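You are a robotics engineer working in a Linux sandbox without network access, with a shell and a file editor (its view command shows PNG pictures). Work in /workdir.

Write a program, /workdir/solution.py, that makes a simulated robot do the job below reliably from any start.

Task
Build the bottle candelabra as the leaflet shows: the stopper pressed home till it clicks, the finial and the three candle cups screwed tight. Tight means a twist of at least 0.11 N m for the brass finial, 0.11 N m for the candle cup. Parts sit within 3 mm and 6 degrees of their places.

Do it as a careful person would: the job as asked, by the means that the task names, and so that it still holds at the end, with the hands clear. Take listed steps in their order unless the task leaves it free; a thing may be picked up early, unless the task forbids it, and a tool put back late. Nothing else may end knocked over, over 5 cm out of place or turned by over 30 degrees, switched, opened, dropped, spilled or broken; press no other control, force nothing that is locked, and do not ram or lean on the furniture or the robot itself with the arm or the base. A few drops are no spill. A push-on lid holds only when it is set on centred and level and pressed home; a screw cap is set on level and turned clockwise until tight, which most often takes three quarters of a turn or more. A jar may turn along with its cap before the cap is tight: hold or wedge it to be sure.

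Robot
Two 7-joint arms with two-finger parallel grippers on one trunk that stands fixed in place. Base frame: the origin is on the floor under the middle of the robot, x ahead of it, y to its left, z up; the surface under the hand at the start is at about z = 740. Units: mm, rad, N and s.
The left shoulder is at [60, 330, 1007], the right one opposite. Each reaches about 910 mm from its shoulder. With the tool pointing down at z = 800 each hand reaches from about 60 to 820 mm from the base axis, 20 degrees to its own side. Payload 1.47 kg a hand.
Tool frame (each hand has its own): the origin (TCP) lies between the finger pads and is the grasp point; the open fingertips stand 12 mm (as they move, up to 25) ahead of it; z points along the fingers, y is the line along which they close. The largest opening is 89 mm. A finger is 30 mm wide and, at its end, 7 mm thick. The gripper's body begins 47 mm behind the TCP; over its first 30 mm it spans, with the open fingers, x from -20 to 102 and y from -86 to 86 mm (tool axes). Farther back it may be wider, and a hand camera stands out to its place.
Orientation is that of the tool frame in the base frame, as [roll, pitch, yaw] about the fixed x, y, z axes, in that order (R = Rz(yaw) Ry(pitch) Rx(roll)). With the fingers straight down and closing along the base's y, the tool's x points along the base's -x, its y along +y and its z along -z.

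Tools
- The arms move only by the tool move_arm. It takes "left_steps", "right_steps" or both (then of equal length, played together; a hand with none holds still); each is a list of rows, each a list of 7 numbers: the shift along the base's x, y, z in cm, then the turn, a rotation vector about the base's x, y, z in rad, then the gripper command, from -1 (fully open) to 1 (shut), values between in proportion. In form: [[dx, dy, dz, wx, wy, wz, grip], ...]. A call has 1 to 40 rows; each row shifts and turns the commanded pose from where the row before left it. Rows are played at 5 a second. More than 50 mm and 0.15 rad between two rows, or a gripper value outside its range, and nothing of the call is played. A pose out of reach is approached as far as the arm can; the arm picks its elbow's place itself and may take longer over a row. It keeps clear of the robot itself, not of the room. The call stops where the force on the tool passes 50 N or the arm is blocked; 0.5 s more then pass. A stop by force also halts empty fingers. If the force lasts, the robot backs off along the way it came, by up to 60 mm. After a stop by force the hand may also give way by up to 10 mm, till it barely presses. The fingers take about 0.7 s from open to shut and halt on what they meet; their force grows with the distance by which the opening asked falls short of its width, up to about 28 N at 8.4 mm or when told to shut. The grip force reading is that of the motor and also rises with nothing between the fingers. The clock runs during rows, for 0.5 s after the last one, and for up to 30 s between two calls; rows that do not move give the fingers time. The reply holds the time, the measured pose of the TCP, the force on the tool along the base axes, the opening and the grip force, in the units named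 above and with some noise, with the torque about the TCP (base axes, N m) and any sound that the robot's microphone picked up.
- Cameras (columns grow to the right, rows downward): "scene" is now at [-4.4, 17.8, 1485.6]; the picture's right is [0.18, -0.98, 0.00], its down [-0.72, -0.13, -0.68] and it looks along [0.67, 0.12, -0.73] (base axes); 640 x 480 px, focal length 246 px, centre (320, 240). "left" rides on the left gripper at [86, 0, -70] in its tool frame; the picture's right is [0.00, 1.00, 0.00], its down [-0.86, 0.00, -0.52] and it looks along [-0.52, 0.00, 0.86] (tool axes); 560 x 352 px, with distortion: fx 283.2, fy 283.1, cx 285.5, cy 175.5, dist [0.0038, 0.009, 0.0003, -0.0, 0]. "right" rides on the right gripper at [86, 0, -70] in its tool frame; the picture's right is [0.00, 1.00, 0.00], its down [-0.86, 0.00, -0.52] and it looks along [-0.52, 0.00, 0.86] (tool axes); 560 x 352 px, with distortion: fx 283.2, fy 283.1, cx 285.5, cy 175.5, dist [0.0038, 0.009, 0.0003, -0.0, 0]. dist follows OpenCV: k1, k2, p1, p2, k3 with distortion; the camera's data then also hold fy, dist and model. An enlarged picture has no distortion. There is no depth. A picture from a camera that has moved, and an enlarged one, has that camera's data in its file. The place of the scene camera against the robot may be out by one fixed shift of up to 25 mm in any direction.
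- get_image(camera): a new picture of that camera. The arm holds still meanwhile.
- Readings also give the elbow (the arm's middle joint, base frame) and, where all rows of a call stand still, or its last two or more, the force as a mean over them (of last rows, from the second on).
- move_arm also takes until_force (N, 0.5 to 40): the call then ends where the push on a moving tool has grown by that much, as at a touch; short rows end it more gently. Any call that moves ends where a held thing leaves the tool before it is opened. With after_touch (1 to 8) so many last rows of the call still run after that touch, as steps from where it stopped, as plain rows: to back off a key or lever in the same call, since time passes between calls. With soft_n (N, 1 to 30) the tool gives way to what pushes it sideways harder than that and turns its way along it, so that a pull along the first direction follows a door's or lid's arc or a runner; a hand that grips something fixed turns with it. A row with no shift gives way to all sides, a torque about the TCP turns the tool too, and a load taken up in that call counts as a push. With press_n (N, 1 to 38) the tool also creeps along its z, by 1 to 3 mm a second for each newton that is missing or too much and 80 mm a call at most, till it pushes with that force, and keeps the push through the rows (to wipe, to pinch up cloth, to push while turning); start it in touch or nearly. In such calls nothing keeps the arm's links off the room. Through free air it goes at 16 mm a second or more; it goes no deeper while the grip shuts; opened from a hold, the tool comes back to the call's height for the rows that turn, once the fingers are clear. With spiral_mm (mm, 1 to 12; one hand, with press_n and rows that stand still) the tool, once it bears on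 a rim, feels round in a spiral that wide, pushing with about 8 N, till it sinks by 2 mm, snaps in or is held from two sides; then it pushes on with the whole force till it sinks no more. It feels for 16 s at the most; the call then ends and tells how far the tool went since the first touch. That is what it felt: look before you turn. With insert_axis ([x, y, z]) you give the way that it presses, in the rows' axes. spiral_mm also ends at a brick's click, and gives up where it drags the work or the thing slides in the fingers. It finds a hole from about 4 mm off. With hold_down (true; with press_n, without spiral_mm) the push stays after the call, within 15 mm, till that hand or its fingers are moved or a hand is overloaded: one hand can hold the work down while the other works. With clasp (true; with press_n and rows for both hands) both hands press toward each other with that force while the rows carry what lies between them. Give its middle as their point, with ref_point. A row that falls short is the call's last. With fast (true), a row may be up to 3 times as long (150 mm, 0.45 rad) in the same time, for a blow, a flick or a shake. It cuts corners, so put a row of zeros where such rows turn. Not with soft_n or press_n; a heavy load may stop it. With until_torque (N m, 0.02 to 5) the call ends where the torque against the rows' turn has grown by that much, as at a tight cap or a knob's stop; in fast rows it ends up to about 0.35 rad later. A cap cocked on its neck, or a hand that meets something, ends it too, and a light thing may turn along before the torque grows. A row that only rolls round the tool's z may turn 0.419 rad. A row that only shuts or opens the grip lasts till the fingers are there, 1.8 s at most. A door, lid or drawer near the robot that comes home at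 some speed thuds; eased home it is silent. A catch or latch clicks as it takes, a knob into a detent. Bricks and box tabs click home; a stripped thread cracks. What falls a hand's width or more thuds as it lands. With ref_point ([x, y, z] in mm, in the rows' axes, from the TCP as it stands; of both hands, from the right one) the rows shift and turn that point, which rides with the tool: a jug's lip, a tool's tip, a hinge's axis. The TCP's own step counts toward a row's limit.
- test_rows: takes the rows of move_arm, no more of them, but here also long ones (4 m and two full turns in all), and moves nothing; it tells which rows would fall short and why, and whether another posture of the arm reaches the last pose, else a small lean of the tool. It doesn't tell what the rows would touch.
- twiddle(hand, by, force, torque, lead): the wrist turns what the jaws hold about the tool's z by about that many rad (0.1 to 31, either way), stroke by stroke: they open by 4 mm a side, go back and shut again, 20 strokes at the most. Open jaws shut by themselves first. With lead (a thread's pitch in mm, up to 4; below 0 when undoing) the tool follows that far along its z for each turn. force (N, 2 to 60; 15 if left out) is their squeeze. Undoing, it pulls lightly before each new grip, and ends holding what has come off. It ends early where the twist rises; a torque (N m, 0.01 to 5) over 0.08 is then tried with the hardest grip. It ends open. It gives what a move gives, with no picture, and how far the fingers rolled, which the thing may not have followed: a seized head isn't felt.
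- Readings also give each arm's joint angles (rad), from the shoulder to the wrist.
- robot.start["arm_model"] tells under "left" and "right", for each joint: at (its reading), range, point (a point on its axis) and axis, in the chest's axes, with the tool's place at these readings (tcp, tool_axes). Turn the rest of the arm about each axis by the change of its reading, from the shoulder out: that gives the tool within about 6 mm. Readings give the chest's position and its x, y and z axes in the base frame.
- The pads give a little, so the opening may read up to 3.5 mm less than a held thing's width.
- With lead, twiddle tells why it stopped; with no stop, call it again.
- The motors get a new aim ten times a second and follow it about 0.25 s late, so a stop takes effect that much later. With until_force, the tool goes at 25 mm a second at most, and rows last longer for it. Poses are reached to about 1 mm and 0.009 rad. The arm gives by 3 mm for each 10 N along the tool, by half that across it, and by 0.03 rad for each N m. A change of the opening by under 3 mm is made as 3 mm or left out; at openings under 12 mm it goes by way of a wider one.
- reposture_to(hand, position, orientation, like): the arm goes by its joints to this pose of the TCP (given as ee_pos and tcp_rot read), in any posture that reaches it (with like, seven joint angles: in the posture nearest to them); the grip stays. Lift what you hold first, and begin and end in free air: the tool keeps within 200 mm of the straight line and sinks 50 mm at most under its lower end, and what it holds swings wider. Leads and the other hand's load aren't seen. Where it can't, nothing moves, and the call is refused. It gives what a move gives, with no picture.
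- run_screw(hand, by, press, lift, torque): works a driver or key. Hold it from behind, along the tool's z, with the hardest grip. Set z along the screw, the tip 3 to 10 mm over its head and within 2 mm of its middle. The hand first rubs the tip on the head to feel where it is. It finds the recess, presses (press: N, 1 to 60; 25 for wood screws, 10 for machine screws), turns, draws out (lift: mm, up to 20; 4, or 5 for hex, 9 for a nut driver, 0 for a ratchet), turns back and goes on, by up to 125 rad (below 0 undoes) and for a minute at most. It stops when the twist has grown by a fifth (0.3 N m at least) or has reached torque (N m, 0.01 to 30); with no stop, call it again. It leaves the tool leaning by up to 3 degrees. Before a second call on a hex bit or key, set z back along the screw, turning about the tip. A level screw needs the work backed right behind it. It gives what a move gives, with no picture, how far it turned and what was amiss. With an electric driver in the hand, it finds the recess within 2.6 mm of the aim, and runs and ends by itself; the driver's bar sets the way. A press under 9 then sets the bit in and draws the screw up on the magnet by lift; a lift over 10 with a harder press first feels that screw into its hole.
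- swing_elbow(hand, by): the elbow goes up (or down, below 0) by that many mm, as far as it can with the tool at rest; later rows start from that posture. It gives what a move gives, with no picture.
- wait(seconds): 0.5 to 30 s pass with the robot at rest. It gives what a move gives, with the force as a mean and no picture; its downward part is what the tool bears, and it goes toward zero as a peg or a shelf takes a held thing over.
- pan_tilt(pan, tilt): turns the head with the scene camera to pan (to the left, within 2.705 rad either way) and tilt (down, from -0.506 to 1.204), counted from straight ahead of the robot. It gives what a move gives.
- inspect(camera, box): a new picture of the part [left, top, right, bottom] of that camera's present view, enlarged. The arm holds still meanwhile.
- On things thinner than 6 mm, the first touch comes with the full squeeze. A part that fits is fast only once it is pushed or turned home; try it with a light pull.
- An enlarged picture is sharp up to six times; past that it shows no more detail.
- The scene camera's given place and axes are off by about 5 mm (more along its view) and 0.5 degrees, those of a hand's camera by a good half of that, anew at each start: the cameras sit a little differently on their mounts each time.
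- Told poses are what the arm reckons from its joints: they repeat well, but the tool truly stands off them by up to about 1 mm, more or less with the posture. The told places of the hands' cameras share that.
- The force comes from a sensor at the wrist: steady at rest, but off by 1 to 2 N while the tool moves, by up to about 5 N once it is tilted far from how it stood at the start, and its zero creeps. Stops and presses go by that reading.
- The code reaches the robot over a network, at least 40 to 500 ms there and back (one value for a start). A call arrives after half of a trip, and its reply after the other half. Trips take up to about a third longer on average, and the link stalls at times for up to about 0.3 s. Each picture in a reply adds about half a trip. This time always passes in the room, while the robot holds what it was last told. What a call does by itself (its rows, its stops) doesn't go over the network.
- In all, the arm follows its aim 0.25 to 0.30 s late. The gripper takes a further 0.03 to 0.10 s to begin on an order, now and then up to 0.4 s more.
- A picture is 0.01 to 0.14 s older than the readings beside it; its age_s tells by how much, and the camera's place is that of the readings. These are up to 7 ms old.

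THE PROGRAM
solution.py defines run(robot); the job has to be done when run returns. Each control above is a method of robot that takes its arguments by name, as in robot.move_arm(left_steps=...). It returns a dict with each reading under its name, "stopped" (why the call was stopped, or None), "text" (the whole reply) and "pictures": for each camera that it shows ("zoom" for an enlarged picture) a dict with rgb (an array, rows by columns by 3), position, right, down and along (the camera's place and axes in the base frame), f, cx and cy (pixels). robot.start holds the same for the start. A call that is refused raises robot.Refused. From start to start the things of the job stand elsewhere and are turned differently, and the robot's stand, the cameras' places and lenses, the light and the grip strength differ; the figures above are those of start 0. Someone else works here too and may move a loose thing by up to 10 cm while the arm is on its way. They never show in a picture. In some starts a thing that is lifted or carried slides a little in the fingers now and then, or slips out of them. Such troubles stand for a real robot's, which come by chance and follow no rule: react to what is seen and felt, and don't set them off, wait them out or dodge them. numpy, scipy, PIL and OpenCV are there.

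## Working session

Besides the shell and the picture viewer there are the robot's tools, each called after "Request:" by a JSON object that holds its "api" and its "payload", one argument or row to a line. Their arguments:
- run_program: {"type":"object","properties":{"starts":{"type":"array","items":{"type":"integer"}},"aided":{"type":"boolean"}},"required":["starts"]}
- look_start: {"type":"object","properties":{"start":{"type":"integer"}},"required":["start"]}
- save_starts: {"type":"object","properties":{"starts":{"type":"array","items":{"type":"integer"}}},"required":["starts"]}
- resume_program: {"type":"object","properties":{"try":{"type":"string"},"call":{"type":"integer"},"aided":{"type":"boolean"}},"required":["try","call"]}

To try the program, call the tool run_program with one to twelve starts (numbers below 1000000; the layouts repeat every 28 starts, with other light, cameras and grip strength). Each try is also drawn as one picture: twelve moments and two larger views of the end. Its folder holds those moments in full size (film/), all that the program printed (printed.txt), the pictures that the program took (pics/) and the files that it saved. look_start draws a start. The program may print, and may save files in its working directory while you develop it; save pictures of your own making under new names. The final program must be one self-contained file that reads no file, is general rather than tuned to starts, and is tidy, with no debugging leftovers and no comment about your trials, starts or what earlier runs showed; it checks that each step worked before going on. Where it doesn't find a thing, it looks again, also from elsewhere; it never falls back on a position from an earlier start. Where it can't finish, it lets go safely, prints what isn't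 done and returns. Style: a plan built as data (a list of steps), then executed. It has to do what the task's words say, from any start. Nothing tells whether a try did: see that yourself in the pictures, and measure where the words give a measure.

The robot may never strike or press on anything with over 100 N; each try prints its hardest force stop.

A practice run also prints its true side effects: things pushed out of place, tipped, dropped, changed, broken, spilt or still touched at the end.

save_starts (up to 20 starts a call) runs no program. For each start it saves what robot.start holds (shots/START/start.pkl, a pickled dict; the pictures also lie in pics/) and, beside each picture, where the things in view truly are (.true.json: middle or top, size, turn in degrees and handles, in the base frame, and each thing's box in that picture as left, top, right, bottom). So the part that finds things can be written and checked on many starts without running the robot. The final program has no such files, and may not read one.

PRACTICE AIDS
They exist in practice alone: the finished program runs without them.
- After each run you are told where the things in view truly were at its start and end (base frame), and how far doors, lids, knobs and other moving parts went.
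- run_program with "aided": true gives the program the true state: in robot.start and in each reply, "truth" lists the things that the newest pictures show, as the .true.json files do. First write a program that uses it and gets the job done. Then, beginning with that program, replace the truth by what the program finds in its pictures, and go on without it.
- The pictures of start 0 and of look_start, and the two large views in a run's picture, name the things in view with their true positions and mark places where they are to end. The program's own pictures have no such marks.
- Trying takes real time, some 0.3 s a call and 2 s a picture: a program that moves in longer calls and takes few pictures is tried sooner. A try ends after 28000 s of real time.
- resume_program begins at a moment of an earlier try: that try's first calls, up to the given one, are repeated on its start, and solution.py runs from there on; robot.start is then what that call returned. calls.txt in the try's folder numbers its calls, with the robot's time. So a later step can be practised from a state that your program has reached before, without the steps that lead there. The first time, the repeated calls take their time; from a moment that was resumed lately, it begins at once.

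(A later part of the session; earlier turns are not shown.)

```bash
cd /workdir && ls && wc -l src/* && cat src/00_head* src/10_shapes* src/11_parts*
```

```text
dev
pics
runs
shots
show_truth.py
solution.py
src
start0
   36 src/00_head.py
   90 src/10_shapes.py
   35 src/11_parts.py
  222 src/20_vision.py
   59 src/22_search.py
  229 src/30_hands.py
   61 src/40_kit.py
  212 src/50_bench.py
  189 src/55_handling.py
  195 src/60_job.py
   48 src/70_plan.py
 1376 total
"""Builds the bottle candelabra of the leaflet.

Every part is a turned body of known profile. It is found by laying that
profile's edges over a picture, first in a coarse search and then in a
least-squares fit. PLAN, at the end of the file, lists the steps.
Units are mm, degrees, N and N m unless a name says otherwise.
"""
from dataclasses import dataclass, field, replace

import cv2
import numpy as np
from scipy.spatial.transform import Rotation

UP = np.array([0.0, 0.0, 1.0])


def heading(azimuth):
    return np.stack([np.cos(np.radians(azimuth)), np.sin(np.radians(azimuth)), 0.0 * azimuth], -1)


def unit(v):
    return v / np.maximum(np.linalg.norm(v, axis=-1, keepdims=True), 1e-9)


def turn(axis, degrees):
    return Rotation.from_rotvec(np.radians(degrees) * unit(np.asarray(axis, float))).as_matrix()


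def level(v):
    return np.array([v[0], v[1], 0.0])


def wrap(degrees, period=360.0):
    return (degrees + period / 2) % period - period / 2


# ---------------------------------------------------------------- the parts' shapes

class Shape:
    """A set of cone rings. A profile runs from the bottom, up the outside, to the inside.

    Its points are (radius, height, drawn); drawn says whether the circle
    there shows as a line even where it isn't part of the contour.
    """

    def __init__(self, *solids):
        rings, corners = [], []
        for profile, origin, axis in solids:
            axis = unit(np.asarray(axis, float))
            points = np.array(profile, float)
            normals = unit(np.diff(points[:, :2], axis=0))[:, ::-1] * [1, -1]
            for (r0, z0, _), (r1, z1, _) in zip(points, points[1:]):
                rings.append([*origin, *axis, r0, z0, r1, z1 if z1 != z0 else z0 + 0.02])
            for point, before, after in zip(points[1:], normals, normals[1:]):
                corners.append([*origin, *axis, *point, *before, *after])
        self.rings, self.corners = np.array(rings), np.array(corners)
        self.core = self.rings[:, :3] + self.rings[:, 3:6] * self.rings[:, [7, 9]].mean(1, keepdims=True)
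        self.core[:, :2] += 0.3 * self.rings[:, [6, 8]].sum(1, keepdims=True) * heading(137 * np.arange(len(rings)))[:, :2]
        which, share = spread_over(np.abs(self.rings[:, 9] - self.rings[:, 7]) / 8)
        which = np.r_[which, np.tile(np.arange(len(rings)), 2)]
        share = np.r_[share[:, 0], np.repeat([0, 1], len(rings))][:, None]
        r, z = np.split((1 - share) * self.rings[which, 6:8] + share * self.rings[which, 8:], 2, axis=1)
        self.hoops = np.unique(np.c_[self.rings[which, :3] + z * self.rings[which, 3:6], self.rings[which, 3:6], r], axis=0)
        self.height = float(self.hoops[:, 2].max())
        self.radius = float((np.hypot(*self.hoops[:, :2].T) + self.hoops[:, 6]).max())

    def outline(self, eye, spacing):
        """Points, tangents and outward normals of the lines that an eye may see."""
        return [np.concatenate(pair) for pair in zip(self.circles(eye, spacing), self.flanks(eye, spacing))]

    def circles(self, eye, spacing):
        which, share = spread_over(np.maximum(2, 2 * np.pi * self.corners[:, 6] / spacing))
        origin, axis, r, z, drawn, before, after = np.split(self.corners[which], [3, 6, 7, 8, 9, 11], axis=1)
        u = unit(np.cross(axis, [0.6, 0.8, 0.0]))
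        out = np.cos(2 * np.pi * share) * u + np.sin(2 * np.pi * share) * np.cross(axis, u)
        points = origin + z * axis + r * out
        before, after = (n[:, :1] * out + n[:, 1:] * axis for n in (before, after))
        facing = [(n * (eye - points)).sum(1) > 0 for n in (before, after)]
        keep = (facing[0] != facing[1]) | (facing[0] & (drawn[:, 0] > 0))
        return points[keep], np.cross(axis, out)[keep], unit(before + after)[keep]

    def flanks(self, eye, spacing):
        origin, axis, r0, z0, r1, z1 = np.split(np.tile(self.rings, (2, 1)), [3, 6, 7, 8, 9], axis=1)
        side = np.repeat([[-1], [1]], len(self.rings), axis=0)
        length = np.hypot(r1 - r0, z1 - z0)
        nr, nz = (z1 - z0) / length, (r0 - r1) / length
        height = ((eye - origin) * axis).sum(1, keepdims=True)
        aside = eye - origin - height * axis
        cosine = (r0 - nz * (height - z0) / nr) / (np.linalg.norm(aside, axis=1, keepdims=True) + 1e-6)
        out = cosine * unit(aside) + side * np.sqrt(np.maximum(1 - cosine ** 2, 0)) * np.cross(axis, unit(aside))
        start, along = origin + z0 * axis + r0 * out, (r1 - r0) * out + (z1 - z0) * axis
        seen = np.linalg.norm(np.cross(along, unit(eye - start)), axis=1) / spacing
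        which, share = spread_over(np.where((nr[:, 0] > 0.05) & (np.abs(cosine[:, 0]) < 1), seen + 0.7, 0))
        return start[which] + share * along[which], unit(along)[which], (nr * out + nz * axis)[which]

    def hides(self, points, eye):
        """For each point: does the shape lie between it and the eye?"""
        origin, axis = self.rings[:, :3], self.rings[:, 3:6]
        r0, z0, r1, z1 = self.rings[:, 6:].T
        slope = (r1 - r0) / (z1 - z0)
        ray = unit(eye - points)
        start = points[:, None] - origin
        z, dz = (start * axis).sum(2), ray @ axis.T
        r, dr = r0 + slope * (z - z0), slope * dz
        a = 1 - dz ** 2 - dr ** 2
        b = (start * ray[:, None]).sum(2) - z * dz - r * dr
        root = b ** 2 - a * ((start ** 2).sum(2) - z ** 2 - r ** 2)
        hit = np.zeros(root.shape, bool)
        for sign in (-1, 1):
            t = (-b + sign * np.sqrt(np.maximum(root, 0))) / np.where(a == 0, 1e-12, a)
            share = (z + t * dz - z0) / (z1 - z0)
            hit |= (root > 0) & (t > 0.1) & (share >= 0) & (share <= 1)
        return hit.any(1)


def spread_over(counts):
    """Indices repeated by their counts, and for each its even share of the way from 0 to 1."""
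    counts = counts.astype(int)
    which = np.repeat(np.arange(len(counts)), counts)
    return which, ((np.arange(len(which)) - (np.cumsum(counts) - counts)[which] + 0.5) / counts[which])[:, None]


def lathe(*profile, at=(0, 0, 0), axis=(0, 0, 1)):
    return profile, at, axis


def bracket_shape():
    solids = [lathe((3.6, 0, 0), (12.6, 0, 1), (12.6, 16, 1), (3.6, 16, 1), (3.6, 0, 0))]
    bends = [(11, 9), (28, 5.2), (44, 4.1), (59, 6.1), (68.5, 13), (ARM, 21)]
    for arm in map(heading, (0, 120, 240)):
        knots = [r * arm + z * UP for r, z in bends]
        for a, b in zip(knots, knots[1:]):
            solids.append(lathe((3.3, 0, 0), (3.3, np.linalg.norm(b - a), 0), at=a, axis=b - a))
        solids.append(lathe(*STUD_PROFILE, at=ARM * arm))
    return Shape(*solids)


ARM = 72.0
STUD_PROFILE = (3.3, 20, 0), (10, 25.5, 0), (10, 28, 1), (2.9, 28, 1), (2.9, 35.6, 0), (2, 37, 1), (0, 37, 0)
STUD = Shape(lathe(*STUD_PROFILE))
FOOT = Shape(lathe((0, 0, 0), (74.8, 0, 1), (74.9, 11.9, 0), (70.5, 16.4, 0), (46.5, 23, 0), (38, 35.1, 1),
                   (31.4, 35.1, 1), (29.6, 33.4, 0), (29.6, 10.4, 1), (0, 10.4, 0)))
BOTTLE = Shape(lathe((0, 0, 0), (26.5, 0, 0), (28.9, 4.4, 0), (29.2, 31.6, 1), (29.3, 45.7, 1), (29.3, 58.1, 1),
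                     (29.4, 74, 1), (28.9, 86.7, 1), (25.8, 96, 0), (21.4, 104, 1), (15, 122.6, 1), (12.3, 133.4, 0),
                     (13.7, 136.3, 0), (13.7, 140.5, 0), (12.1, 143.4, 0), (13.1, 147.2, 0), (11.7, 150, 0),
                     (0, 150, 0)))
STOPPER = Shape(lathe((0, 0, 0), (6.6, 0, 1), (8.2, 3, 0), (8.2, 22, 0), (14.9, 22, 1), (14.9, 32.5, 1), (12.6, 33.8, 0),
                      (2.9, 33.8, 1), (2.9, 54.3, 0), (2, 55.8, 1), (0, 55.8, 0)))
BRACKET = bracket_shape()
FINIAL = Shape(lathe((0, 0, 0), (9.6, 0, 1), (11.1, 1.8, 0), (11, 14.2, 1), (7.9, 16, 0), (5.4, 16.2, 1),
                     (6.5, 22.2, 0), (4.9, 28.2, 0), (0, 32.2, 0)))
PAN = Shape(lathe((3.5, 0, 0), (20.9, 0, 1), (23.9, 3.3, 0), (23.9, 10.8, 1), (22.6, 10.8, 1), (22.6, 4, 0),
                  (19.5, 2.2, 0), (3.5, 2.2, 1), (3.5, 0, 0)))
CUP = Shape(lathe((0, 0, 0), (8.9, 0, 1), (9, 7.6, 0), (12.6, 12.5, 1), (12.6, 30.5, 0), (13.4, 33.4, 1),
                  (10.9, 33.4, 1), (9.8, 31, 0), (9.7, 13.6, 1), (0, 13.6, 0)))
CANDLE = Shape(lathe((0, 0, 0), (8, 0, 1), (9.3, 2, 0), (9.3, 66.4, 1), (4.5, 70.1, 0), (0.7, 70.6, 0),
                     (0.7, 77.2, 1), (0, 77.2, 0)))
FINGER_EDGES = [((-11, -0.15, -0.7), (11, -0.15, -0.7)), ((-15.1, 0, -33), (-15.1, 0, -4)),
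                ((15.1, 7.05, -16), (15.1, 7.05, -3)), ((15, 2.3, -1.3), (15, 6.3, -1.3))]
```

```bash
cd /workdir && cat src/20_vision* src/22_search*
```

```text
# ---------------------------------------------------------------- seeing

@dataclass(eq=False)
class Body:
    """A shape at a place: p is the middle of its bottom, R its axes."""
    shape: Shape
    p: np.ndarray
    R: np.ndarray = field(default_factory=lambda: np.eye(3))
    match: float = 0.0

    @property
    def axis(self):
        return self.R[:, 2]

    @property
    def lean(self):
        return float(np.degrees(np.arccos(np.clip(self.R[2, 2], -1, 1))))

    @property
    def stands(self):
        return self.lean < 25

    @property
    def lies(self):
        return 25 <= self.lean <= 155

    @property
    def yaw(self):
        return float(np.degrees(np.arctan2(self.R[1, 0], self.R[0, 0])))

    @property
    def middle(self):
        return self.at(self.shape.height / 2)

    def at(self, height):
        return self.p + height * self.axis

    def shifted(self, shift):
        return replace(self, p=self.p + shift)

    def turned(self, R, about):
        return replace(self, p=about + R @ (self.p - about), R=R @ self.R)

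    def flipped(self):
        return self.turned(turn(UP if self.lies else heading(0), 180), self.middle)

    def out_of(self, p, R):
        """The body, given in the frame (p, R), in the frame that p and R are given in."""
        return replace(self, p=p + R @ self.p, R=R @ self.R)

    def within(self, p, R):
        return self.out_of(-p @ R, R.T)

    def discs(self):
        """Rows of x, y, radius, bottom and top that together cover the body."""
        centres, axes, radii = np.split(self.shape.hoops, [3, 6], axis=1)
        centres = self.p + centres @ self.R.T
        rise = radii[:, 0] * np.sqrt(np.maximum(1 - (axes @ self.R[2]) ** 2, 0))
        return np.c_[centres[:, :2], radii, centres[:, 2] - rise, centres[:, 2] + rise]

    @property
    def lowest(self):
        return float(self.discs()[:, 3].min())

    def resting_on(self, height):
        return self.shifted((height - self.lowest) * UP)

    def hides(self, points, eye):
        return self.shape.hides((points - self.p) @ self.R, (eye - self.p) @ self.R)


def distance(body, other):
    return float(np.linalg.norm(body.middle - other.middle))


@dataclass(eq=False)
class Block:
    """A box from low to high in the frame (p, R): a stand-in for a finger."""
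    p: np.ndarray
    R: np.ndarray
    low: tuple
    high: tuple

    def hides(self, points, eye):
        start = (points - self.p) @ self.R
        ray = (eye - points) @ self.R + 1e-9
        a, b = (self.low - start) / ray, (self.high - start) / ray
        return np.maximum(np.minimum(a, b).max(1), 0) < np.minimum(np.maximum(a, b).min(1), 1)


def finger_reach(opening):
    """How far the fingertips stand ahead of the TCP."""
    return float(np.interp(opening, [0, 14, 30, 40, 48, 55, 70, 89], [24.2, 24.8, 24.4, 23.6, 22.8, 21.7, 18, 11.9]))


def finger_blocks(p, R, opening):
    tip, blocks = finger_reach(opening), []
    for half_width, inner, outer, front, back in ((15.7, -0.7, 8, -0.7, 50), (13, 7, 15, 13, 50), (20, 4, 45, 36, 75)):
        for side in (-1, 1):
            low, high = sorted(side * (opening / 2 + y) for y in (inner, outer))
            blocks.append(Block(p, R, (-half_width, low, tip - back), (half_width, high, tip - front)))
    return blocks


def fingertips(opening):
    """The straight edges of both fingertips, in the tool frame."""
    edges = []
    for side in (-1, 1):
        for ends in FINGER_EDGES:
            a, b = (np.array([x, side * (opening / 2 + y), finger_reach(opening) + z]) for x, y, z in ends)
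            edges.append(lathe((0.01, 0, 0), (0.01, np.linalg.norm(b - a), 0), (0, 0, 0), at=a, axis=b - a))
    return Shape(*edges)


class View:
    """One undistorted picture, taken from eye; the rows of axes are its right, down and along."""

    def __init__(self, picture, eye, axes, screens=()):
        self.rgb = cv2.GaussianBlur(np.asarray(picture["rgb"], np.float32), (0, 0), 0.8)
        self.channels = np.dstack([self.rgb, 200 * np.ptp(self.rgb, axis=2) / (self.rgb.max(2) + 30)])
        self.f, self.centre = float(picture["f"]), np.array([picture["cx"], picture["cy"]]) - 0.5
        self.eye, self.axes, self.screens = eye, axes, list(screens)

    def project(self, points):
        local = (points - self.eye) @ self.axes.T
        return self.centre + self.f * local[..., :2] / np.maximum(local[..., 2:], 1.0)

    def inside(self, pixels, margin=0):
        rows, columns = self.rgb.shape[:2]
        return ((pixels >= margin) & (pixels <= np.array([columns, rows]) - 1 - margin)).all(-1)

    def ground_point(self, height):
        """Where the ray through the middle of the picture comes down to that height."""
        ray = np.r_[(np.array(self.rgb.shape[1::-1]) / 2 - self.centre) / self.f, 1] @ self.axes
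        return self.eye + ray * (height - self.eye[2]) / ray[2]

    def pixel_size(self, point):
        return max(float((point - self.eye) @ self.axes[2]), 1.0) / self.f

    def lines(self, body, others=(), spacing=4.0, whole=False):
        """The body's edge points (in its own frame) and their normals in the picture.

        They are those in sight, or with whole all that the body doesn't hide itself.
        """
        own, tangents, normals = body.shape.outline((self.eye - body.p) @ body.R,
                                                    spacing * self.pixel_size(body.middle))
        points = body.p + own @ body.R.T
        pixels = self.project(points)
        keep = np.flatnonzero(self.inside(pixels, 3) | whole)
        lifted = points + 0.25 * normals @ body.R.T
        for screen in [body] if whole else [body, *others, *self.screens]:
            keep = keep[~screen.hides(lifted[keep], self.eye)]
        along = unit(self.project(points[keep] + 0.1 * tangents[keep] @ body.R.T) - pixels[keep])
        return own[keep], along[:, ::-1] * [1, -1]

    def edge_offsets(self, pixels, normals, reach):
        """How far along each normal the best edge within reach lies, and how clear it is (0 to 1)."""
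        steps = np.arange(-reach - 1, reach + 1.01, 0.5)
        line = pixels[:, None] + steps[:, None] * normals[:, None]
        along = normals[:, None, ::-1] * [1, -1]
        colour = sum(sample(self.channels, line + k * along) for k in (-1.5, 0, 1.5)) / 3
        slope = np.linalg.norm(colour[:, 2:] - colour[:, :-2], axis=2)
        left, middle, right = slope[:, :-2], slope[:, 1:-1], slope[:, 2:]
        clear = ((middle > left) & (middle >= right)) * middle ** 2 / (middle ** 2 + FAINT_EDGE ** 2)
        merit = clear * middle ** 0.3 * np.exp(-0.5 * (steps[2:-2] / (0.7 * reach)) ** 2)
        best = np.arange(len(pixels)), merit.argmax(1)
        bend = np.minimum(left[best] - 2 * middle[best] + right[best], -1e-6)
        shift = np.clip(0.25 * (left[best] - right[best]) / bend, -0.25, 0.25)
        return steps[2:-2][best[1]] + shift, clear[best]


FAINT_EDGE = 4.0


def sample(image, pixels, border=cv2.BORDER_REPLICATE):
    pixels = pixels.astype(np.float32)
    return cv2.remap(image, pixels[..., 0], pixels[..., 1], cv2.INTER_LINEAR, borderMode=border)


def fit(view, body, slack, others=(), start=1.5):
    """The body, moved till its edges lie on those of the view; its match is the share of them that was found.

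    slack tells how far it may be off: sideways, in height, in lean and in yaw.
    The edges are first sought within start, then nearer and nearer.
    """
    side, height, lean, yaw = slack
    spread = np.array([side, side, height, *np.radians([lean, lean, yaw])])
    size = view.pixel_size(body.middle)
    widest = float(np.clip(start / size, 2.5, 30))
    moved = np.zeros(6)
    for reach in np.round(2 * np.geomspace(widest, 1.8, 5 + int(widest / 5))) / 2:
        own, normals = view.lines(body, others)
        if len(own) < 8:
            return replace(body, match=0.0)
        arms = own @ body.R.T
        local = (body.p + arms - view.eye) @ view.axes.T
        offsets, clear = view.edge_offsets(view.project(body.p + arms), normals, reach)
        by_shift = np.c_[normals, -(normals * local[:, :2]).sum(1) / local[:, 2]] * view.f / local[:, 2:] @ view.axes
        matrix = np.c_[by_shift, np.cross(arms - body.shape.height / 2 * body.axis, by_shift)]
        noise = np.hypot(0.4, 0.08 / size) * np.sqrt(max(len(own), 20) / 20)
        step = np.zeros(6)
        for width in (0.6 * reach, 0.4 * reach, 0.3 * reach):
            weighted = matrix.T * clear / (1 + ((offsets - matrix @ step) / width) ** 2) ** 2 / noise ** 2
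            step = np.linalg.solve(weighted @ matrix + np.diag(spread ** -2.0), weighted @ offsets - moved / spread ** 2)
        moved += step
        hits = (np.abs(offsets - matrix @ step) < 1.0) & (clear > 0.4)
        body = body.turned(Rotation.from_rotvec(step[3:]).as_matrix(), body.middle).shifted(step[:3])
    return replace(body, match=float(hits.sum() / max(len(hits), 25)))


def best_fit(view, body, slack, others=(), start=1.5):
    """Like fit, but from several places round about: rims have double edges that one start may mix up."""
    best = fit(view, body, slack, others, start)
    for shift in start * 0.7 * np.r_[heading(np.arange(0, 360, 60)), [UP, -UP]]:
        if best.match > 0.92:
            break
        other = fit(view, body.shifted(shift * [1, 1, min(slack[1], 1)]), slack, others, start)
        if other.match > best.match + 0.03:
            best = other
    return best


def edge_field(view, blur):
    """Per pixel, the direction of the edges nearby, as the cosine and sine of twice their normal's angle."""
    smooth = cv2.GaussianBlur(view.channels, (0, 0), max(0.3, blur / 2.5))
    gx, gy = (cv2.Sobel(smooth, -1, *order, scale=max(1.4, blur) / 8) for order in ((1, 0), (0, 1)))
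    xx, yy, xy = ((a * b).sum(2) for a, b in ((gx, gx), (gy, gy), (gx, gy)))
    directions = np.dstack([xx - yy, 2 * xy]) / (xx + yy + (2.5 * FAINT_EDGE) ** 2)[..., None]
    return cv2.GaussianBlur(directions, (0, 0), max(0.6, blur / 2.5))


def colour_mask(view, colour):
    hsv = cv2.cvtColor(view.rgb / 255, cv2.COLOR_RGB2HSV)
    hsv[..., 0] = wrap(hsv[..., 0])
    return ((hsv >= colour[0]) & (hsv <= colour[1])).all(2).astype(np.float32)


def search(view, poses, colour, centre, radius, count):
    """The likeliest places within radius of centre for any of these bodies, each kept at its height and turn."""
    centre = np.array([*centre[:2], poses[0].middle[2]])
    step = float(np.clip(poses[0].shape.radius / 9, 1.6, 3.5))
    size = float(np.clip(view.pixel_size(centre), 0.15, 1.5))
    directions, mask = edge_field(view, step / size), colour_mask(view, colour)
    half = int(min(radius, 0.15 * view.f * size, 40 * step) / step) + 1
    offsets = step * np.mgrid[-half:half + 1, -half:half + 1, :1].reshape(3, -1).T
    pitch = (2 * half + 1) * step
    rings = int(radius / pitch + 0.5)
    found = []
    for tile in centre + pitch * np.mgrid[-rings:rings + 1, -rings:rings + 1, :1].reshape(3, -1).T:
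        grid = tile + offsets
        grid = grid[view.inside(view.project(grid)) & (np.linalg.norm(grid - centre, axis=1) < radius)]
        for screen in view.screens:
            grid = grid[~screen.hides(grid, view.eye)]
        for pose in poses if len(grid) else ():
            shifts = (grid - pose.middle) * [1, 1, 0]
            core = pose.p + pose.shape.core @ pose.R.T
            shares = sample(mask, view.project(core + shifts[:, None]), cv2.BORDER_CONSTANT).mean(1)
            shifts, shares = shifts[shares > 0.35], shares[shares > 0.35]
            if not len(shifts):
                continue
            body = replace(pose, p=pose.p + shifts.mean(0))
            own, normals = view.lines(body, spacing=max(4.0, 2 * step / size), whole=True)
            twice = np.c_[normals[:, 0] ** 2 - normals[:, 1] ** 2, 2 * normals[:, 0] * normals[:, 1]]
            pixels = view.project(pose.p + own @ pose.R.T + shifts[:, None])
            scores = (sample(directions, pixels, cv2.BORDER_CONSTANT) * twice).sum(2).mean(1) * np.sqrt(shares)
            for _ in range(3):
                best = scores.argmax()
                found.append(replace(pose, p=pose.p + shifts[best], match=float(scores[best])))
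                scores[np.linalg.norm(shifts - shifts[best], axis=1) < 6 * step] = -1
    return apart([body for body in found if body.match > 0.12], 5 * step)[:count]


def apart(bodies, gap):
    """The bodies, best match first, without those that lie within gap of a better one."""
    kept = []
    for body in sorted(bodies, key=lambda b: -b.match):
        if all(np.linalg.norm(level(body.middle - other.middle)) > gap for other in kept):
            kept.append(body)
    return kept
```

```bash
cd /workdir && cat src/30_hands* src/40_kit*
```

```text
# ---------------------------------------------------------------- the hands

SHOULDERS = {"left": np.array([60.0, 330.0, 1007.0]), "right": np.array([60.0, -330.0, 1007.0])}
AZIMUTH_RANGES = {"left": (-180, 120), "right": (-120, 180)}
WRIST_BACK, WRIST_REACH = 247.0, 712.0
WIDE_OPEN, SHUT = 89.0, 0.0
ROW_SHIFT, ROW_TURN, CALL_ROWS = 40.0, 7.8, 40
CAMERA_PLACE = np.array([86.0, 0.0, -70.0])
CAMERA_AXES = unit(np.array([[0, 1, 0], [-0.856, 0, -0.517], [-0.517, 0, 0.856]]))
PICTURE_SIZE = np.array([560.0, 352.0])
FOCAL_LENGTH = 283.0
FINGERTIP_BOX = [90, 130, 480, 352]
HAND_BLOCKS = [((-20, -86, -77), (20, 86, -47)), ((20, -25, -100), (110, 25, -50)), ((-42, -42, -280), (42, 42, -85))]


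class Mishap(Exception):
    """A step did not go as it should; it may be tried again."""


@dataclass(eq=False)
class Pose:
    """A tool pose with level jaws: the camera's side faces azimuth, and the fingers swing that way by tilt."""
    p: np.ndarray
    azimuth: float
    tilt: float

    @property
    def R(self):
        return turn(UP, self.azimuth) @ turn([0, -1, 0], self.tilt) @ np.diag([1.0, -1.0, -1.0])

    def shifted(self, shift):
        return replace(self, p=self.p + shift)

    def no_lower_than(self, height):
        return self.shifted(max(height - self.p[2], 0) * UP)

    def swung_to(self, azimuth, about):
        return Pose(about + turn(UP, azimuth - self.azimuth) @ (self.p - about), azimuth, self.tilt)


def line(start, end, row_shift=ROW_SHIFT):
    """The poses, one for each row, that lead straight from start to end."""
    swing, tip = end.azimuth - start.azimuth, end.tilt - start.tilt
    count = int(np.ceil(max(np.linalg.norm(end.p - start.p) / row_shift, np.hypot(swing, tip) / ROW_TURN)))
    return [Pose(start.p + k * (end.p - start.p), start.azimuth + k * swing, start.tilt + k * tip)
            for k in np.arange(1, count + 1) / max(count, 1)]


def helix(start, azimuth, about, pitch=0.0):
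    """The poses that swing start round the upright through about, as a screw of that pitch would."""
    count = int(np.ceil(abs(azimuth - start.azimuth) / ROW_TURN))
    return [start.swung_to(a, about).shifted(pitch * (a - start.azimuth) / 360 * UP)
            for a in np.linspace(start.azimuth, azimuth, count + 1)[1:]]


def upright_tilt(held):
    """The tilt at which a body, given in the tool frame, stands upright."""
    return float(np.degrees(np.arctan2(held.axis[0], -held.axis[2])))


def hand_points(opening):
    """Points all over a hand, in the tool frame."""
    fingers = [(block.low, block.high, 8) for block in finger_blocks(np.zeros(3), np.eye(3), opening)]
    points = []
    for low, high, spacing in fingers + [(*block, 22) for block in HAND_BLOCKS]:
        ticks = [np.linspace(a, b, int((b - a) / spacing) + 2) for a, b in zip(low, high)]
        grid = np.stack(np.meshgrid(*ticks), -1).reshape(-1, 3)
        points.append(grid[((grid == low) | (grid == high)).sum(1) >= 2])
    return np.concatenate(points)


class Hand:
    """One arm with its gripper and camera. held is the body that it carries, in the tool frame."""

    def __init__(self, robot, readings, side):
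        self.robot, self.readings, self.side = robot, readings, side
        self.camera = CAMERA_PLACE, CAMERA_AXES
        self.opening, self.held = WIDE_OPEN, None
        self.aim = self.sent = None
        self.sync()

    def read(self, name):
        return np.array(self.readings[f"{self.side}_{name}"], float)

    @property
    def frame(self):
        return self.read("ee_pos"), Rotation.from_euler("xyz", self.read("tcp_rot")).as_matrix()

    @property
    def width(self):
        return float(self.read("width"))

    @property
    def push(self):
        """The upward force on the tool."""
        return float(self.read("ft_force")[2])

    @property
    def load(self):
        return self.held.out_of(*self.frame)

    @property
    def heard(self):
        return " ".join(row for row in self.readings["text"].splitlines() if row.startswith("heard"))

    def twist(self, about):
        """The torque against a clockwise turn round the upright through about."""
        return float((self.read("torque") + np.cross(self.frame[0] - about, self.read("ft_force")) / 1000)[2])

    def bearing(self, point):
        return float(np.degrees(np.arctan2(*(point - SHOULDERS[self.side])[1::-1])))

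    def reaches(self, pose):
        low, high = AZIMUTH_RANGES[self.side]
        wrist = pose.p - WRIST_BACK * pose.R[:, 2]
        handy = abs(pose.tilt) < 5 or abs(pose.azimuth - self.bearing(pose.p)) <= 100
        return handy and low <= pose.azimuth <= high and np.linalg.norm(wrist - SHOULDERS[self.side]) <= WRIST_REACH

    def sync(self):
        """Takes the measured pose as the one that further rows start from."""
        p, R = self.sent = self.frame
        middle = np.mean(AZIMUTH_RANGES[self.side])
        azimuth = middle + wrap(np.degrees(np.arctan2(R[0, 1], -R[1, 1])) - middle)
        self.aim = Pose(p, azimuth, np.degrees(np.arctan2(R[2, 0], -R[2, 2])))

    def row_for(self, item):
        """The row to a pose, or to an opening. Rows are played rounded, so each makes up for the last one's rest."""
        shift, twist = np.zeros(3), np.zeros(3)
        if isinstance(item, Pose):
            p, R = self.sent
            shift = np.round((item.p - p) / 10, 2)
            twist = np.round(Rotation.from_matrix(item.R @ R.T).as_rotvec(), 3)
            self.aim, self.sent = item, (p + 10 * shift, Rotation.from_rotvec(twist).as_matrix() @ R)
        else:
            self.opening = item
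        return [float(x) for x in (*shift, *twist, 1 - 2 * self.opening / WIDE_OPEN)]

    def play(self, items, **guard):
        """Plays poses and openings in turn; tells whether the guard (until_force, until_torque) ended them."""
        for first in range(0, len(items), CALL_ROWS):
            rows = [self.row_for(item) for item in items[first:first + CALL_ROWS]]
            try:
                self.readings.update(self.robot.move_arm(**{f"{self.side}_steps": rows}, **guard))
            except self.robot.Refused as refusal:
                self.sync()
                raise Mishap(f"a move was refused: {refusal}") from refusal
            stopped, missed = self.readings["stopped"], np.linalg.norm(self.frame[0] - self.aim.p)
            if stopped or (missed > 4 and np.linalg.norm(self.read("ft_force")) < 6):
                self.sync()
            if self.held and self.width < 3:
                self.held = None
                raise Mishap("the part slipped out of the fingers")
            if stopped and guard:
                return True
            if stopped or missed > 35:
                raise Mishap(f"the {self.side} hand did not get there: {stopped or 'out of reach'}")
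        return False

    def move(self, pose, row_shift=ROW_SHIFT, **guard):
        return self.play(line(self.aim, pose, row_shift), **guard)

    def lift(self, height, row_shift=ROW_SHIFT, **guard):
        return self.move(self.aim.shifted(height * UP), row_shift, **guard)

    def settle(self, pose):
        """Moves till the measured pose is the one asked: the joints stick a little."""
        self.move(pose)
        for _ in range(3):
            self.sync()
            if np.linalg.norm(level(pose.p - self.aim.p)) < 0.3 and abs(pose.p[2] - self.aim.p[2]) < 0.7:
                return
            self.move(pose)
        self.sync()

    def ease(self):
        """Takes back what the tool pushes or pulls with."""
        self.move(replace(self.aim, p=self.frame[0]))

    def descend(self, pose, row_shift, force):
        """Goes down to pose unless something bears against the tool; tells how far short it ended."""
        while self.move(pose, row_shift, until_force=force):
            before = self.aim.p[2]
            if self.move(pose, row_shift / 2, until_force=force) and before - self.aim.p[2] < 1.5:
                break
        return self.frame[0][2] - pose.p[2]

    def open(self, opening):
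        self.held = None
        self.play([opening])

    def view(self, box, with_fingers=True):
        self.readings.update(self.robot.inspect(camera=self.side, box=[float(x) for x in box]))
        p, R = self.frame
        screens = finger_blocks(p, R, self.width) if with_fingers else ()
        return View(self.readings["pictures"]["zoom"], p + R @ self.camera[0], self.camera[1] @ R.T, screens)

    def look_at(self, body, margin):
        """An enlarged view that holds the body and so much round it."""
        p, R = self.frame
        hoops = body.shape.hoops
        local = ((body.p + hoops[:, :3] @ body.R.T - p) @ R - self.camera[0]) @ self.camera[1].T
        scale = FOCAL_LENGTH / np.maximum(local[:, 2:], 20)
        pixels, radii = PICTURE_SIZE / 2 + scale * local[:, :2], scale * (hoops[:, 6:] + margin)
        low, high = np.clip([(pixels - radii).min(0), (pixels + radii).max(0)], 0, PICTURE_SIZE)
        half = PICTURE_SIZE / 2 * np.clip(((high - low + 16) / PICTURE_SIZE).max(), 1 / 6, 1)
        centre = np.clip((low + high) / 2, half, PICTURE_SIZE - half)
        return self.view([*(centre - half), *(centre + half)])

    def calibrate(self):
        """Finds how the camera truly sits on the hand, from where it sees the open fingertips."""
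        self.open(WIDE_OPEN)
        view = self.view(FINGERTIP_BOX, with_fingers=False)
        tips = best_fit(view, Body(fingertips(self.width), *self.frame), (3, 3, 0.3, 0.3), start=5)
        if tips.match < 0.8:
            raise Mishap(f"the {self.side} camera does not see its fingertips")
        self.camera = (view.eye - tips.p) @ tips.R, view.axes @ tips.R

    def discs(self, pose, opening):
        """Like Body.discs, for the hand and its load at that pose."""
        points = pose.p + hand_points(opening) @ pose.R.T
        discs = np.c_[points[:, :2], np.zeros(len(points)), points[:, 2], points[:, 2]]
        return np.r_[discs, self.held.out_of(pose.p, pose.R).discs()] if self.held else discs

    def pose_with_load_at(self, point, azimuth):
        """The pose at which the load stands upright with the middle of its bottom at point."""
        pose = Pose(point, azimuth, upright_tilt(self.held))
        return pose.shifted(-pose.R @ self.held.p)


# ---------------------------------------------------------------- the kit

@dataclass(eq=False)
class Kind:
    """How a part looks and how it is handled."""
    name: str
    colour: tuple           # least and most hue, saturation and value
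    side: str               # the hand that fits it
    width: float            # between the pads
    grip: float             # height of the fingertips over its bottom
    leans: tuple = ()       # the leans in which it may lie after a fall
    waist: float = 0.0      # like grip, for when it lies
    swing: float = -37.0    # the hand's azimuth, counted from the shoulder's bearing
    tilt: float = 0.0
    before: float = 0.0     # how far before its axis it is gripped
    raised: float = 0.0     # how high its holder keeps it over the board
    sunk: float = 0.0       # how much of it the holder hides


@dataclass(eq=False)
class Place:
    """Where a part belongs, in the frame of the part that takes it."""
    shape: Shape
    on: str
    seat: float             # the height of its bottom in the end
    play: float = 0.0       # how much higher it rests before it is pressed or screwed home
    thread: bool = False
    aside: tuple = (0.0, 0.0)


IRON = (-180, 0, 0), (180, 0.6, 0.42)
BRASS = (26, 0.62, 0.15), (62, 1, 1)
RED = (-15, 0.5, 0.1), (14, 1, 1)
TIN = (-180, 0, 0.3), (180, 0.7, 1)
GAUDY = (-180, 0.3, 0), (180, 1, 1)
KINDS = {
    FOOT: Kind("foot", IRON, "left", 150, 0),
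    BOTTLE: Kind("bottle", GAUDY, "left", 26.9, 132, (90,), waist=62),
    STOPPER: Kind("stopper", BRASS, "left", 29.6, 24.5, (71, 90), waist=18, raised=2.4, sunk=21),
    BRACKET: Kind("bracket", IRON, "left", 6.7, -1.5, before=34, raised=8.4),
    FINIAL: Kind("finial", BRASS, "left", 21.5, 4.0, (90,), waist=-1),
    PAN: Kind("pan", TIN, "right", 47.2, 2.7, (80, 180), waist=-10, swing=0, tilt=42),
    CUP: Kind("cup", BRASS, "right", 25.5, 14.4, (88, 180), waist=8, swing=35, tilt=42),
    CANDLE: Kind("candle", RED, "right", 18.7, 35, (90,), waist=25, swing=0, tilt=42, sunk=15),
}
ARMS = 1, 2, 3
PLACES = {
    "bottle": Place(BOTTLE, "foot", 10.4),
    "stopper": Place(STOPPER, "bottle", 128, play=1.5),
    "bracket": Place(BRACKET, "stopper", 33.8),
    "finial": Place(FINIAL, "stopper", 49.8, play=6, thread=True),
    **{f"stud {n}": Place(STUD, "bracket", 0, aside=ARM * heading(120 * (n - 1))[:2]) for n in ARMS},
    **{f"pan {n}": Place(PAN, f"stud {n}", 28) for n in ARMS},
    **{f"cup {n}": Place(CUP, f"stud {n}", 30.2, play=6.5, thread=True) for n in ARMS},
    **{f"candle {n}": Place(CANDLE, f"cup {n}", 13.6) for n in ARMS},
}
TABLE_TOP, BOARD_TOP = 740.0, 748.6
FLANGE_TOP = 33.8
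PITCH = 1.0
```

```bash
cd /workdir && cat src/50_bench*
```

```text
# ---------------------------------------------------------------- the bench: what is where, and moving about in it

RESTS = {"left": Pose(np.array([420.0, 440.0, 1040.0]), 0, 42), "right": Pose(np.array([420.0, -340.0, 1040.0]), 0, 42)}
LOOKOUTS = [
    {"left": Pose(np.array([485.0, 230.0, 1030.0]), 0, 42), "right": Pose(np.array([485.0, -130.0, 1030.0]), 0, 42)},
    {"left": Pose(np.array([620.0, 360.0, 1030.0]), -25, 50), "right": Pose(np.array([620.0, -240.0, 1030.0]), 25, 50)},
    {"left": Pose(np.array([380.0, 260.0, 1000.0]), 0, 42), "right": Pose(np.array([380.0, -160.0, 1000.0]), 0, 42)},
]
LOOKOUT_BOXES = [0, 0, 340, 214], [220, 0, 560, 214]
LIKELY, SEEN, SURE = 0.5, 0.56, 0.72
LOOSE_SLACK, FITTED_SLACK, HELD_SLACK = (5, 1, 1, 5), (3, 0.7, 1.5, 3), (2, 2, 3, 3)
FALLEN_SLACK = 5, 6, 8, 10
CLEARANCE, HOLDER_CLEARANCE = 10.0, 45.0
BELLY = 55.0


def way_out(azimuth):
    """From a hold on the bottle to a place clear of the bracket."""
    return 35 * UP - 125 * heading(azimuth)


def resting_poses(shape, fallen):
    """The ways in which the shape may stand ready on the board, or lie on it after a fall."""
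    kind, poses = KINDS[shape], []
    for lean in (0, *kind.leans) if fallen else (0,):
        yaws = range(0, 120, 6) if shape is BRACKET else range(0, 360, 15) if lean % 180 else [0]
        for yaw in yaws:
            body = Body(shape, np.zeros(3), turn(UP, yaw) @ turn([0, 1, 0], lean))
            poses.append(body.resting_on(BOARD_TOP + (0 if fallen else kind.raised)))
    return poses


def grounded(part):
    """The part set on the table or on the board, unless it clearly rests on something higher."""
    if part.lowest > BOARD_TOP + 4:
        return part
    return part.resting_on(min(TABLE_TOP, BOARD_TOP, key=lambda top: abs(top - part.lowest)))


def holder(part):
    """What may hide the lower end of a part that stands ready."""
    sunk = KINDS[part.shape].sunk
    return [Block(part.p, np.eye(3), (-20, -20, -5), (20, 20, sunk))] if sunk and part.stands else []


class Bench:
    """The two hands and what they know: the loose parts, and the candelabra as far as it is built."""

    def __init__(self, robot):
        readings = dict(robot.start)
        self.hands = {side: Hand(robot, readings, side) for side in SHOULDERS}
        self.loose, self.homes, self.mistaken, self.built = [], [], [], []
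        self.anchors, self.steadier, self.stale = {}, None, True

    def other(self, hand):
        return next(other for other in self.hands.values() if other is not hand)

    def body(self, name):
        """Where that part of the candelabra is, or is to be."""
        if name in self.anchors:
            return self.anchors[name]
        place = PLACES[name]
        base = self.body(place.on)
        return Body(place.shape, np.array([*place.aside, place.seat])).out_of(base.p, base.R)

    def anchor(self, name, seen):
        """Reckons the parts on top of this one from where it was seen."""
        height = self.body(name).p[2] if name in PLACES else BOARD_TOP
        yaw = wrap(seen.yaw, 120) if seen.shape is BRACKET else 0
        self.anchors[name] = Body(seen.shape, level(seen.middle) + height * UP, turn(UP, yaw))

    def bodies(self, but=None):
        """All that is known to be on the bench, except what stands where but does."""
        known = [self.body(name) for name in self.built] + self.loose
        return [body for body in known if not (but and body.shape is but.shape and distance(body, but) < 15)]

    def wanted(self, shape):
        """How many parts of that shape must still lie about."""
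        return sum(place.shape is shape for name, place in PLACES.items() if name not in self.built)

    # -- seeing

    def locate(self, hand, guess, slack, reach=4.0, variants=()):
        """The body as the hand's camera sees it within about reach of the guess or a variant; None if it isn't."""
        others = [body for body in self.bodies(but=guess) if distance(body, guess) < 170]
        if guess.shape is STUD:
            others = [body for body in others if body.shape is not BRACKET]
        if hand.held and hand.held.shape is not guess.shape:
            others.append(hand.load)
        if slack is LOOSE_SLACK:
            others += holder(guess)
        view = hand.look_at(guess, reach + 2)
        if variants:
            guess = max((guess, *variants), key=lambda body: fit(view, body, slack, others, reach).match)
        body = best_fit(view, guess, slack, others, reach)
        return body if body.match >= SEEN else None

    def look_over(self, hand, guess, slack, reach=5.0, variants=(), swing=0.0):
        """Like locate, from a place over the guess."""
        self.park(self.other(hand))
        azimuth = hand.bearing(guess.p) + swing
        pose = Pose(guess.middle + (65 + guess.shape.radius) * UP - 62 * heading(azimuth), azimuth, 42)
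        self.travel(hand, pose.no_lower_than(self.headroom(hand, pose, WIDE_OPEN, 2 * CLEARANCE)), WIDE_OPEN)
        return self.locate(hand, guess, slack, reach, variants)

    def sightings(self, views, shape, fallen=False):
        """What looks like that shape in the views."""
        found, poses = [], resting_poses(shape, fallen)
        slack = FALLEN_SLACK if fallen else LOOSE_SLACK
        for view in views:
            centre = view.ground_point(BOARD_TOP)
            for guess in search(view, poses, KINDS[shape].colour, centre, 330, self.wanted(shape) + 2):
                body = best_fit(view, guess, slack, holder(guess), start=max(3.0, shape.radius / 15))
                found.append(replace(body, match=body.match - 0.12 * fallen))
        return [body for body in found if body.match >= LIKELY and
                not any(body.shape is wrong.shape and distance(body, wrong) < 8 for wrong in self.mistaken)]

    def look_round(self, lookouts):
        for side, hand in self.hands.items():
            self.travel(hand, lookouts[side], WIDE_OPEN)
        return [hand.view(box) for hand in self.hands.values() for box in LOOKOUT_BOXES]

    def survey(self):
        """Finds the foot and the loose parts; while any is missing or doubtful, from further lookouts too."""
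        found = []
        for lookouts in LOOKOUTS:
            views = self.look_round(lookouts)
            if "bottle" not in self.built:
                feet = apart(self.sightings(views, FOOT), 0)
                if not feet:
                    continue
                self.anchor("foot", feet[0])
                self.built = ["foot"]
            for view in views:
                view.screens += [self.body(name) for name in self.built]
            for fallen in (False, True):
                for shape in self.doubtful(found):
                    found += self.sightings(views, shape, fallen)
            self.loose = self.likeliest(found)
            if not self.doubtful(found, LIKELY):
                break
        if not self.built:
            raise Mishap("the foot is not to be seen")
        self.homes, self.stale = self.homes or list(self.loose), False

    def likeliest(self, sightings):
        """Of the sightings, the best for each spot, and of each shape as many as are wanted."""
        best = apart(sightings, 20)
        return [body for shape in KINDS for body in [b for b in best if b.shape is shape][:self.wanted(shape)]]

    def doubtful(self, sightings, match=SURE):
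        sure = [body.shape for body in self.likeliest(sightings) if body.match >= match]
        return [shape for shape in KINDS if sure.count(shape) < self.wanted(shape)]

    # -- moving

    def headroom(self, hand, pose, opening, clearance, but=None):
        """The least height at which the tool, otherwise posed like this, is so far clear of all that is known."""
        own = hand.discs(pose, opening)
        height = -np.inf
        for body in self.bodies(but):
            if np.linalg.norm(level(body.p - pose.p)) < 360:
                discs = body.discs()
                gaps = np.linalg.norm(own[:, None, :2] - discs[:, :2], axis=2) - own[:, None, 2] - discs[:, 2]
                height = max(height, np.where(gaps < clearance, discs[:, 4] - own[:, None, 3], -np.inf).max())
        return pose.p[2] + height + clearance

    def travel(self, hand, goal, opening=None, but=None):
        """Goes up as far as needed, across and down to goal. The opening is taken once the hand is up."""
        self.release_bottle(hand)
        start = hand.aim
        path = [start, *line(start, goal, 12)]
        widest = max(hand.opening, opening or 0) if not hand.held else hand.width
        needs = [max(self.headroom(hand, pose, widest, CLEARANCE, but),
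                     pose.p[2] + BOARD_TOP + HOLDER_CLEARANCE - hand.discs(pose, widest)[:, 3].min()) for pose in path]
        height = min(start.p[2], goal.p[2])
        while (np.linspace(max(start.p[2], height), max(goal.p[2], height), len(path)) < needs).any():
            height += 2
        up, over = start.no_lower_than(height), goal.no_lower_than(height)
        rise, sink = line(start, up, 25), line(over, goal, 25)
        jaws = [] if opening in (None, hand.opening) else [opening]
        hand.play(rise + rise[-1:] + jaws + line(up, over) + [over] + sink + sink[-1:])

    def steady(self, hand):
        """Holds the bottle, coming in between two of the bracket's arms."""
        if self.steadier is hand:
            return
        azimuth = self.body("bracket").yaw
        self.travel(hand, Pose(self.body("bottle").at(BELLY) + way_out(azimuth), azimuth, 75), WIDE_OPEN)
        bottle = self.locate(hand, self.body("bottle"), FITTED_SLACK)
        if not bottle:
            raise Mishap("the bottle is not to be seen in the foot")
        self.steadier = hand
        hold = Pose(bottle.at(BELLY) - 3 * heading(azimuth), azimuth, 75)
        hand.move(hold, 20)
        hand.settle(hold)
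        hand.play([SHUT])
        if abs(hand.width - 2 * BOTTLE.radius) > 5:
            raise Mishap("the hand does not hold the bottle")

    def release_bottle(self, hand):
        if self.steadier is hand:
            hand.open(WIDE_OPEN)
            self.steadier = None
            hand.move(hand.aim.shifted(way_out(hand.aim.azimuth)), 20)

    def park(self, hand):
        """Takes the empty hand out of the other one's way."""
        if np.linalg.norm(hand.aim.p - RESTS[hand.side].p) > 10:
            self.travel(hand, RESTS[hand.side])
```

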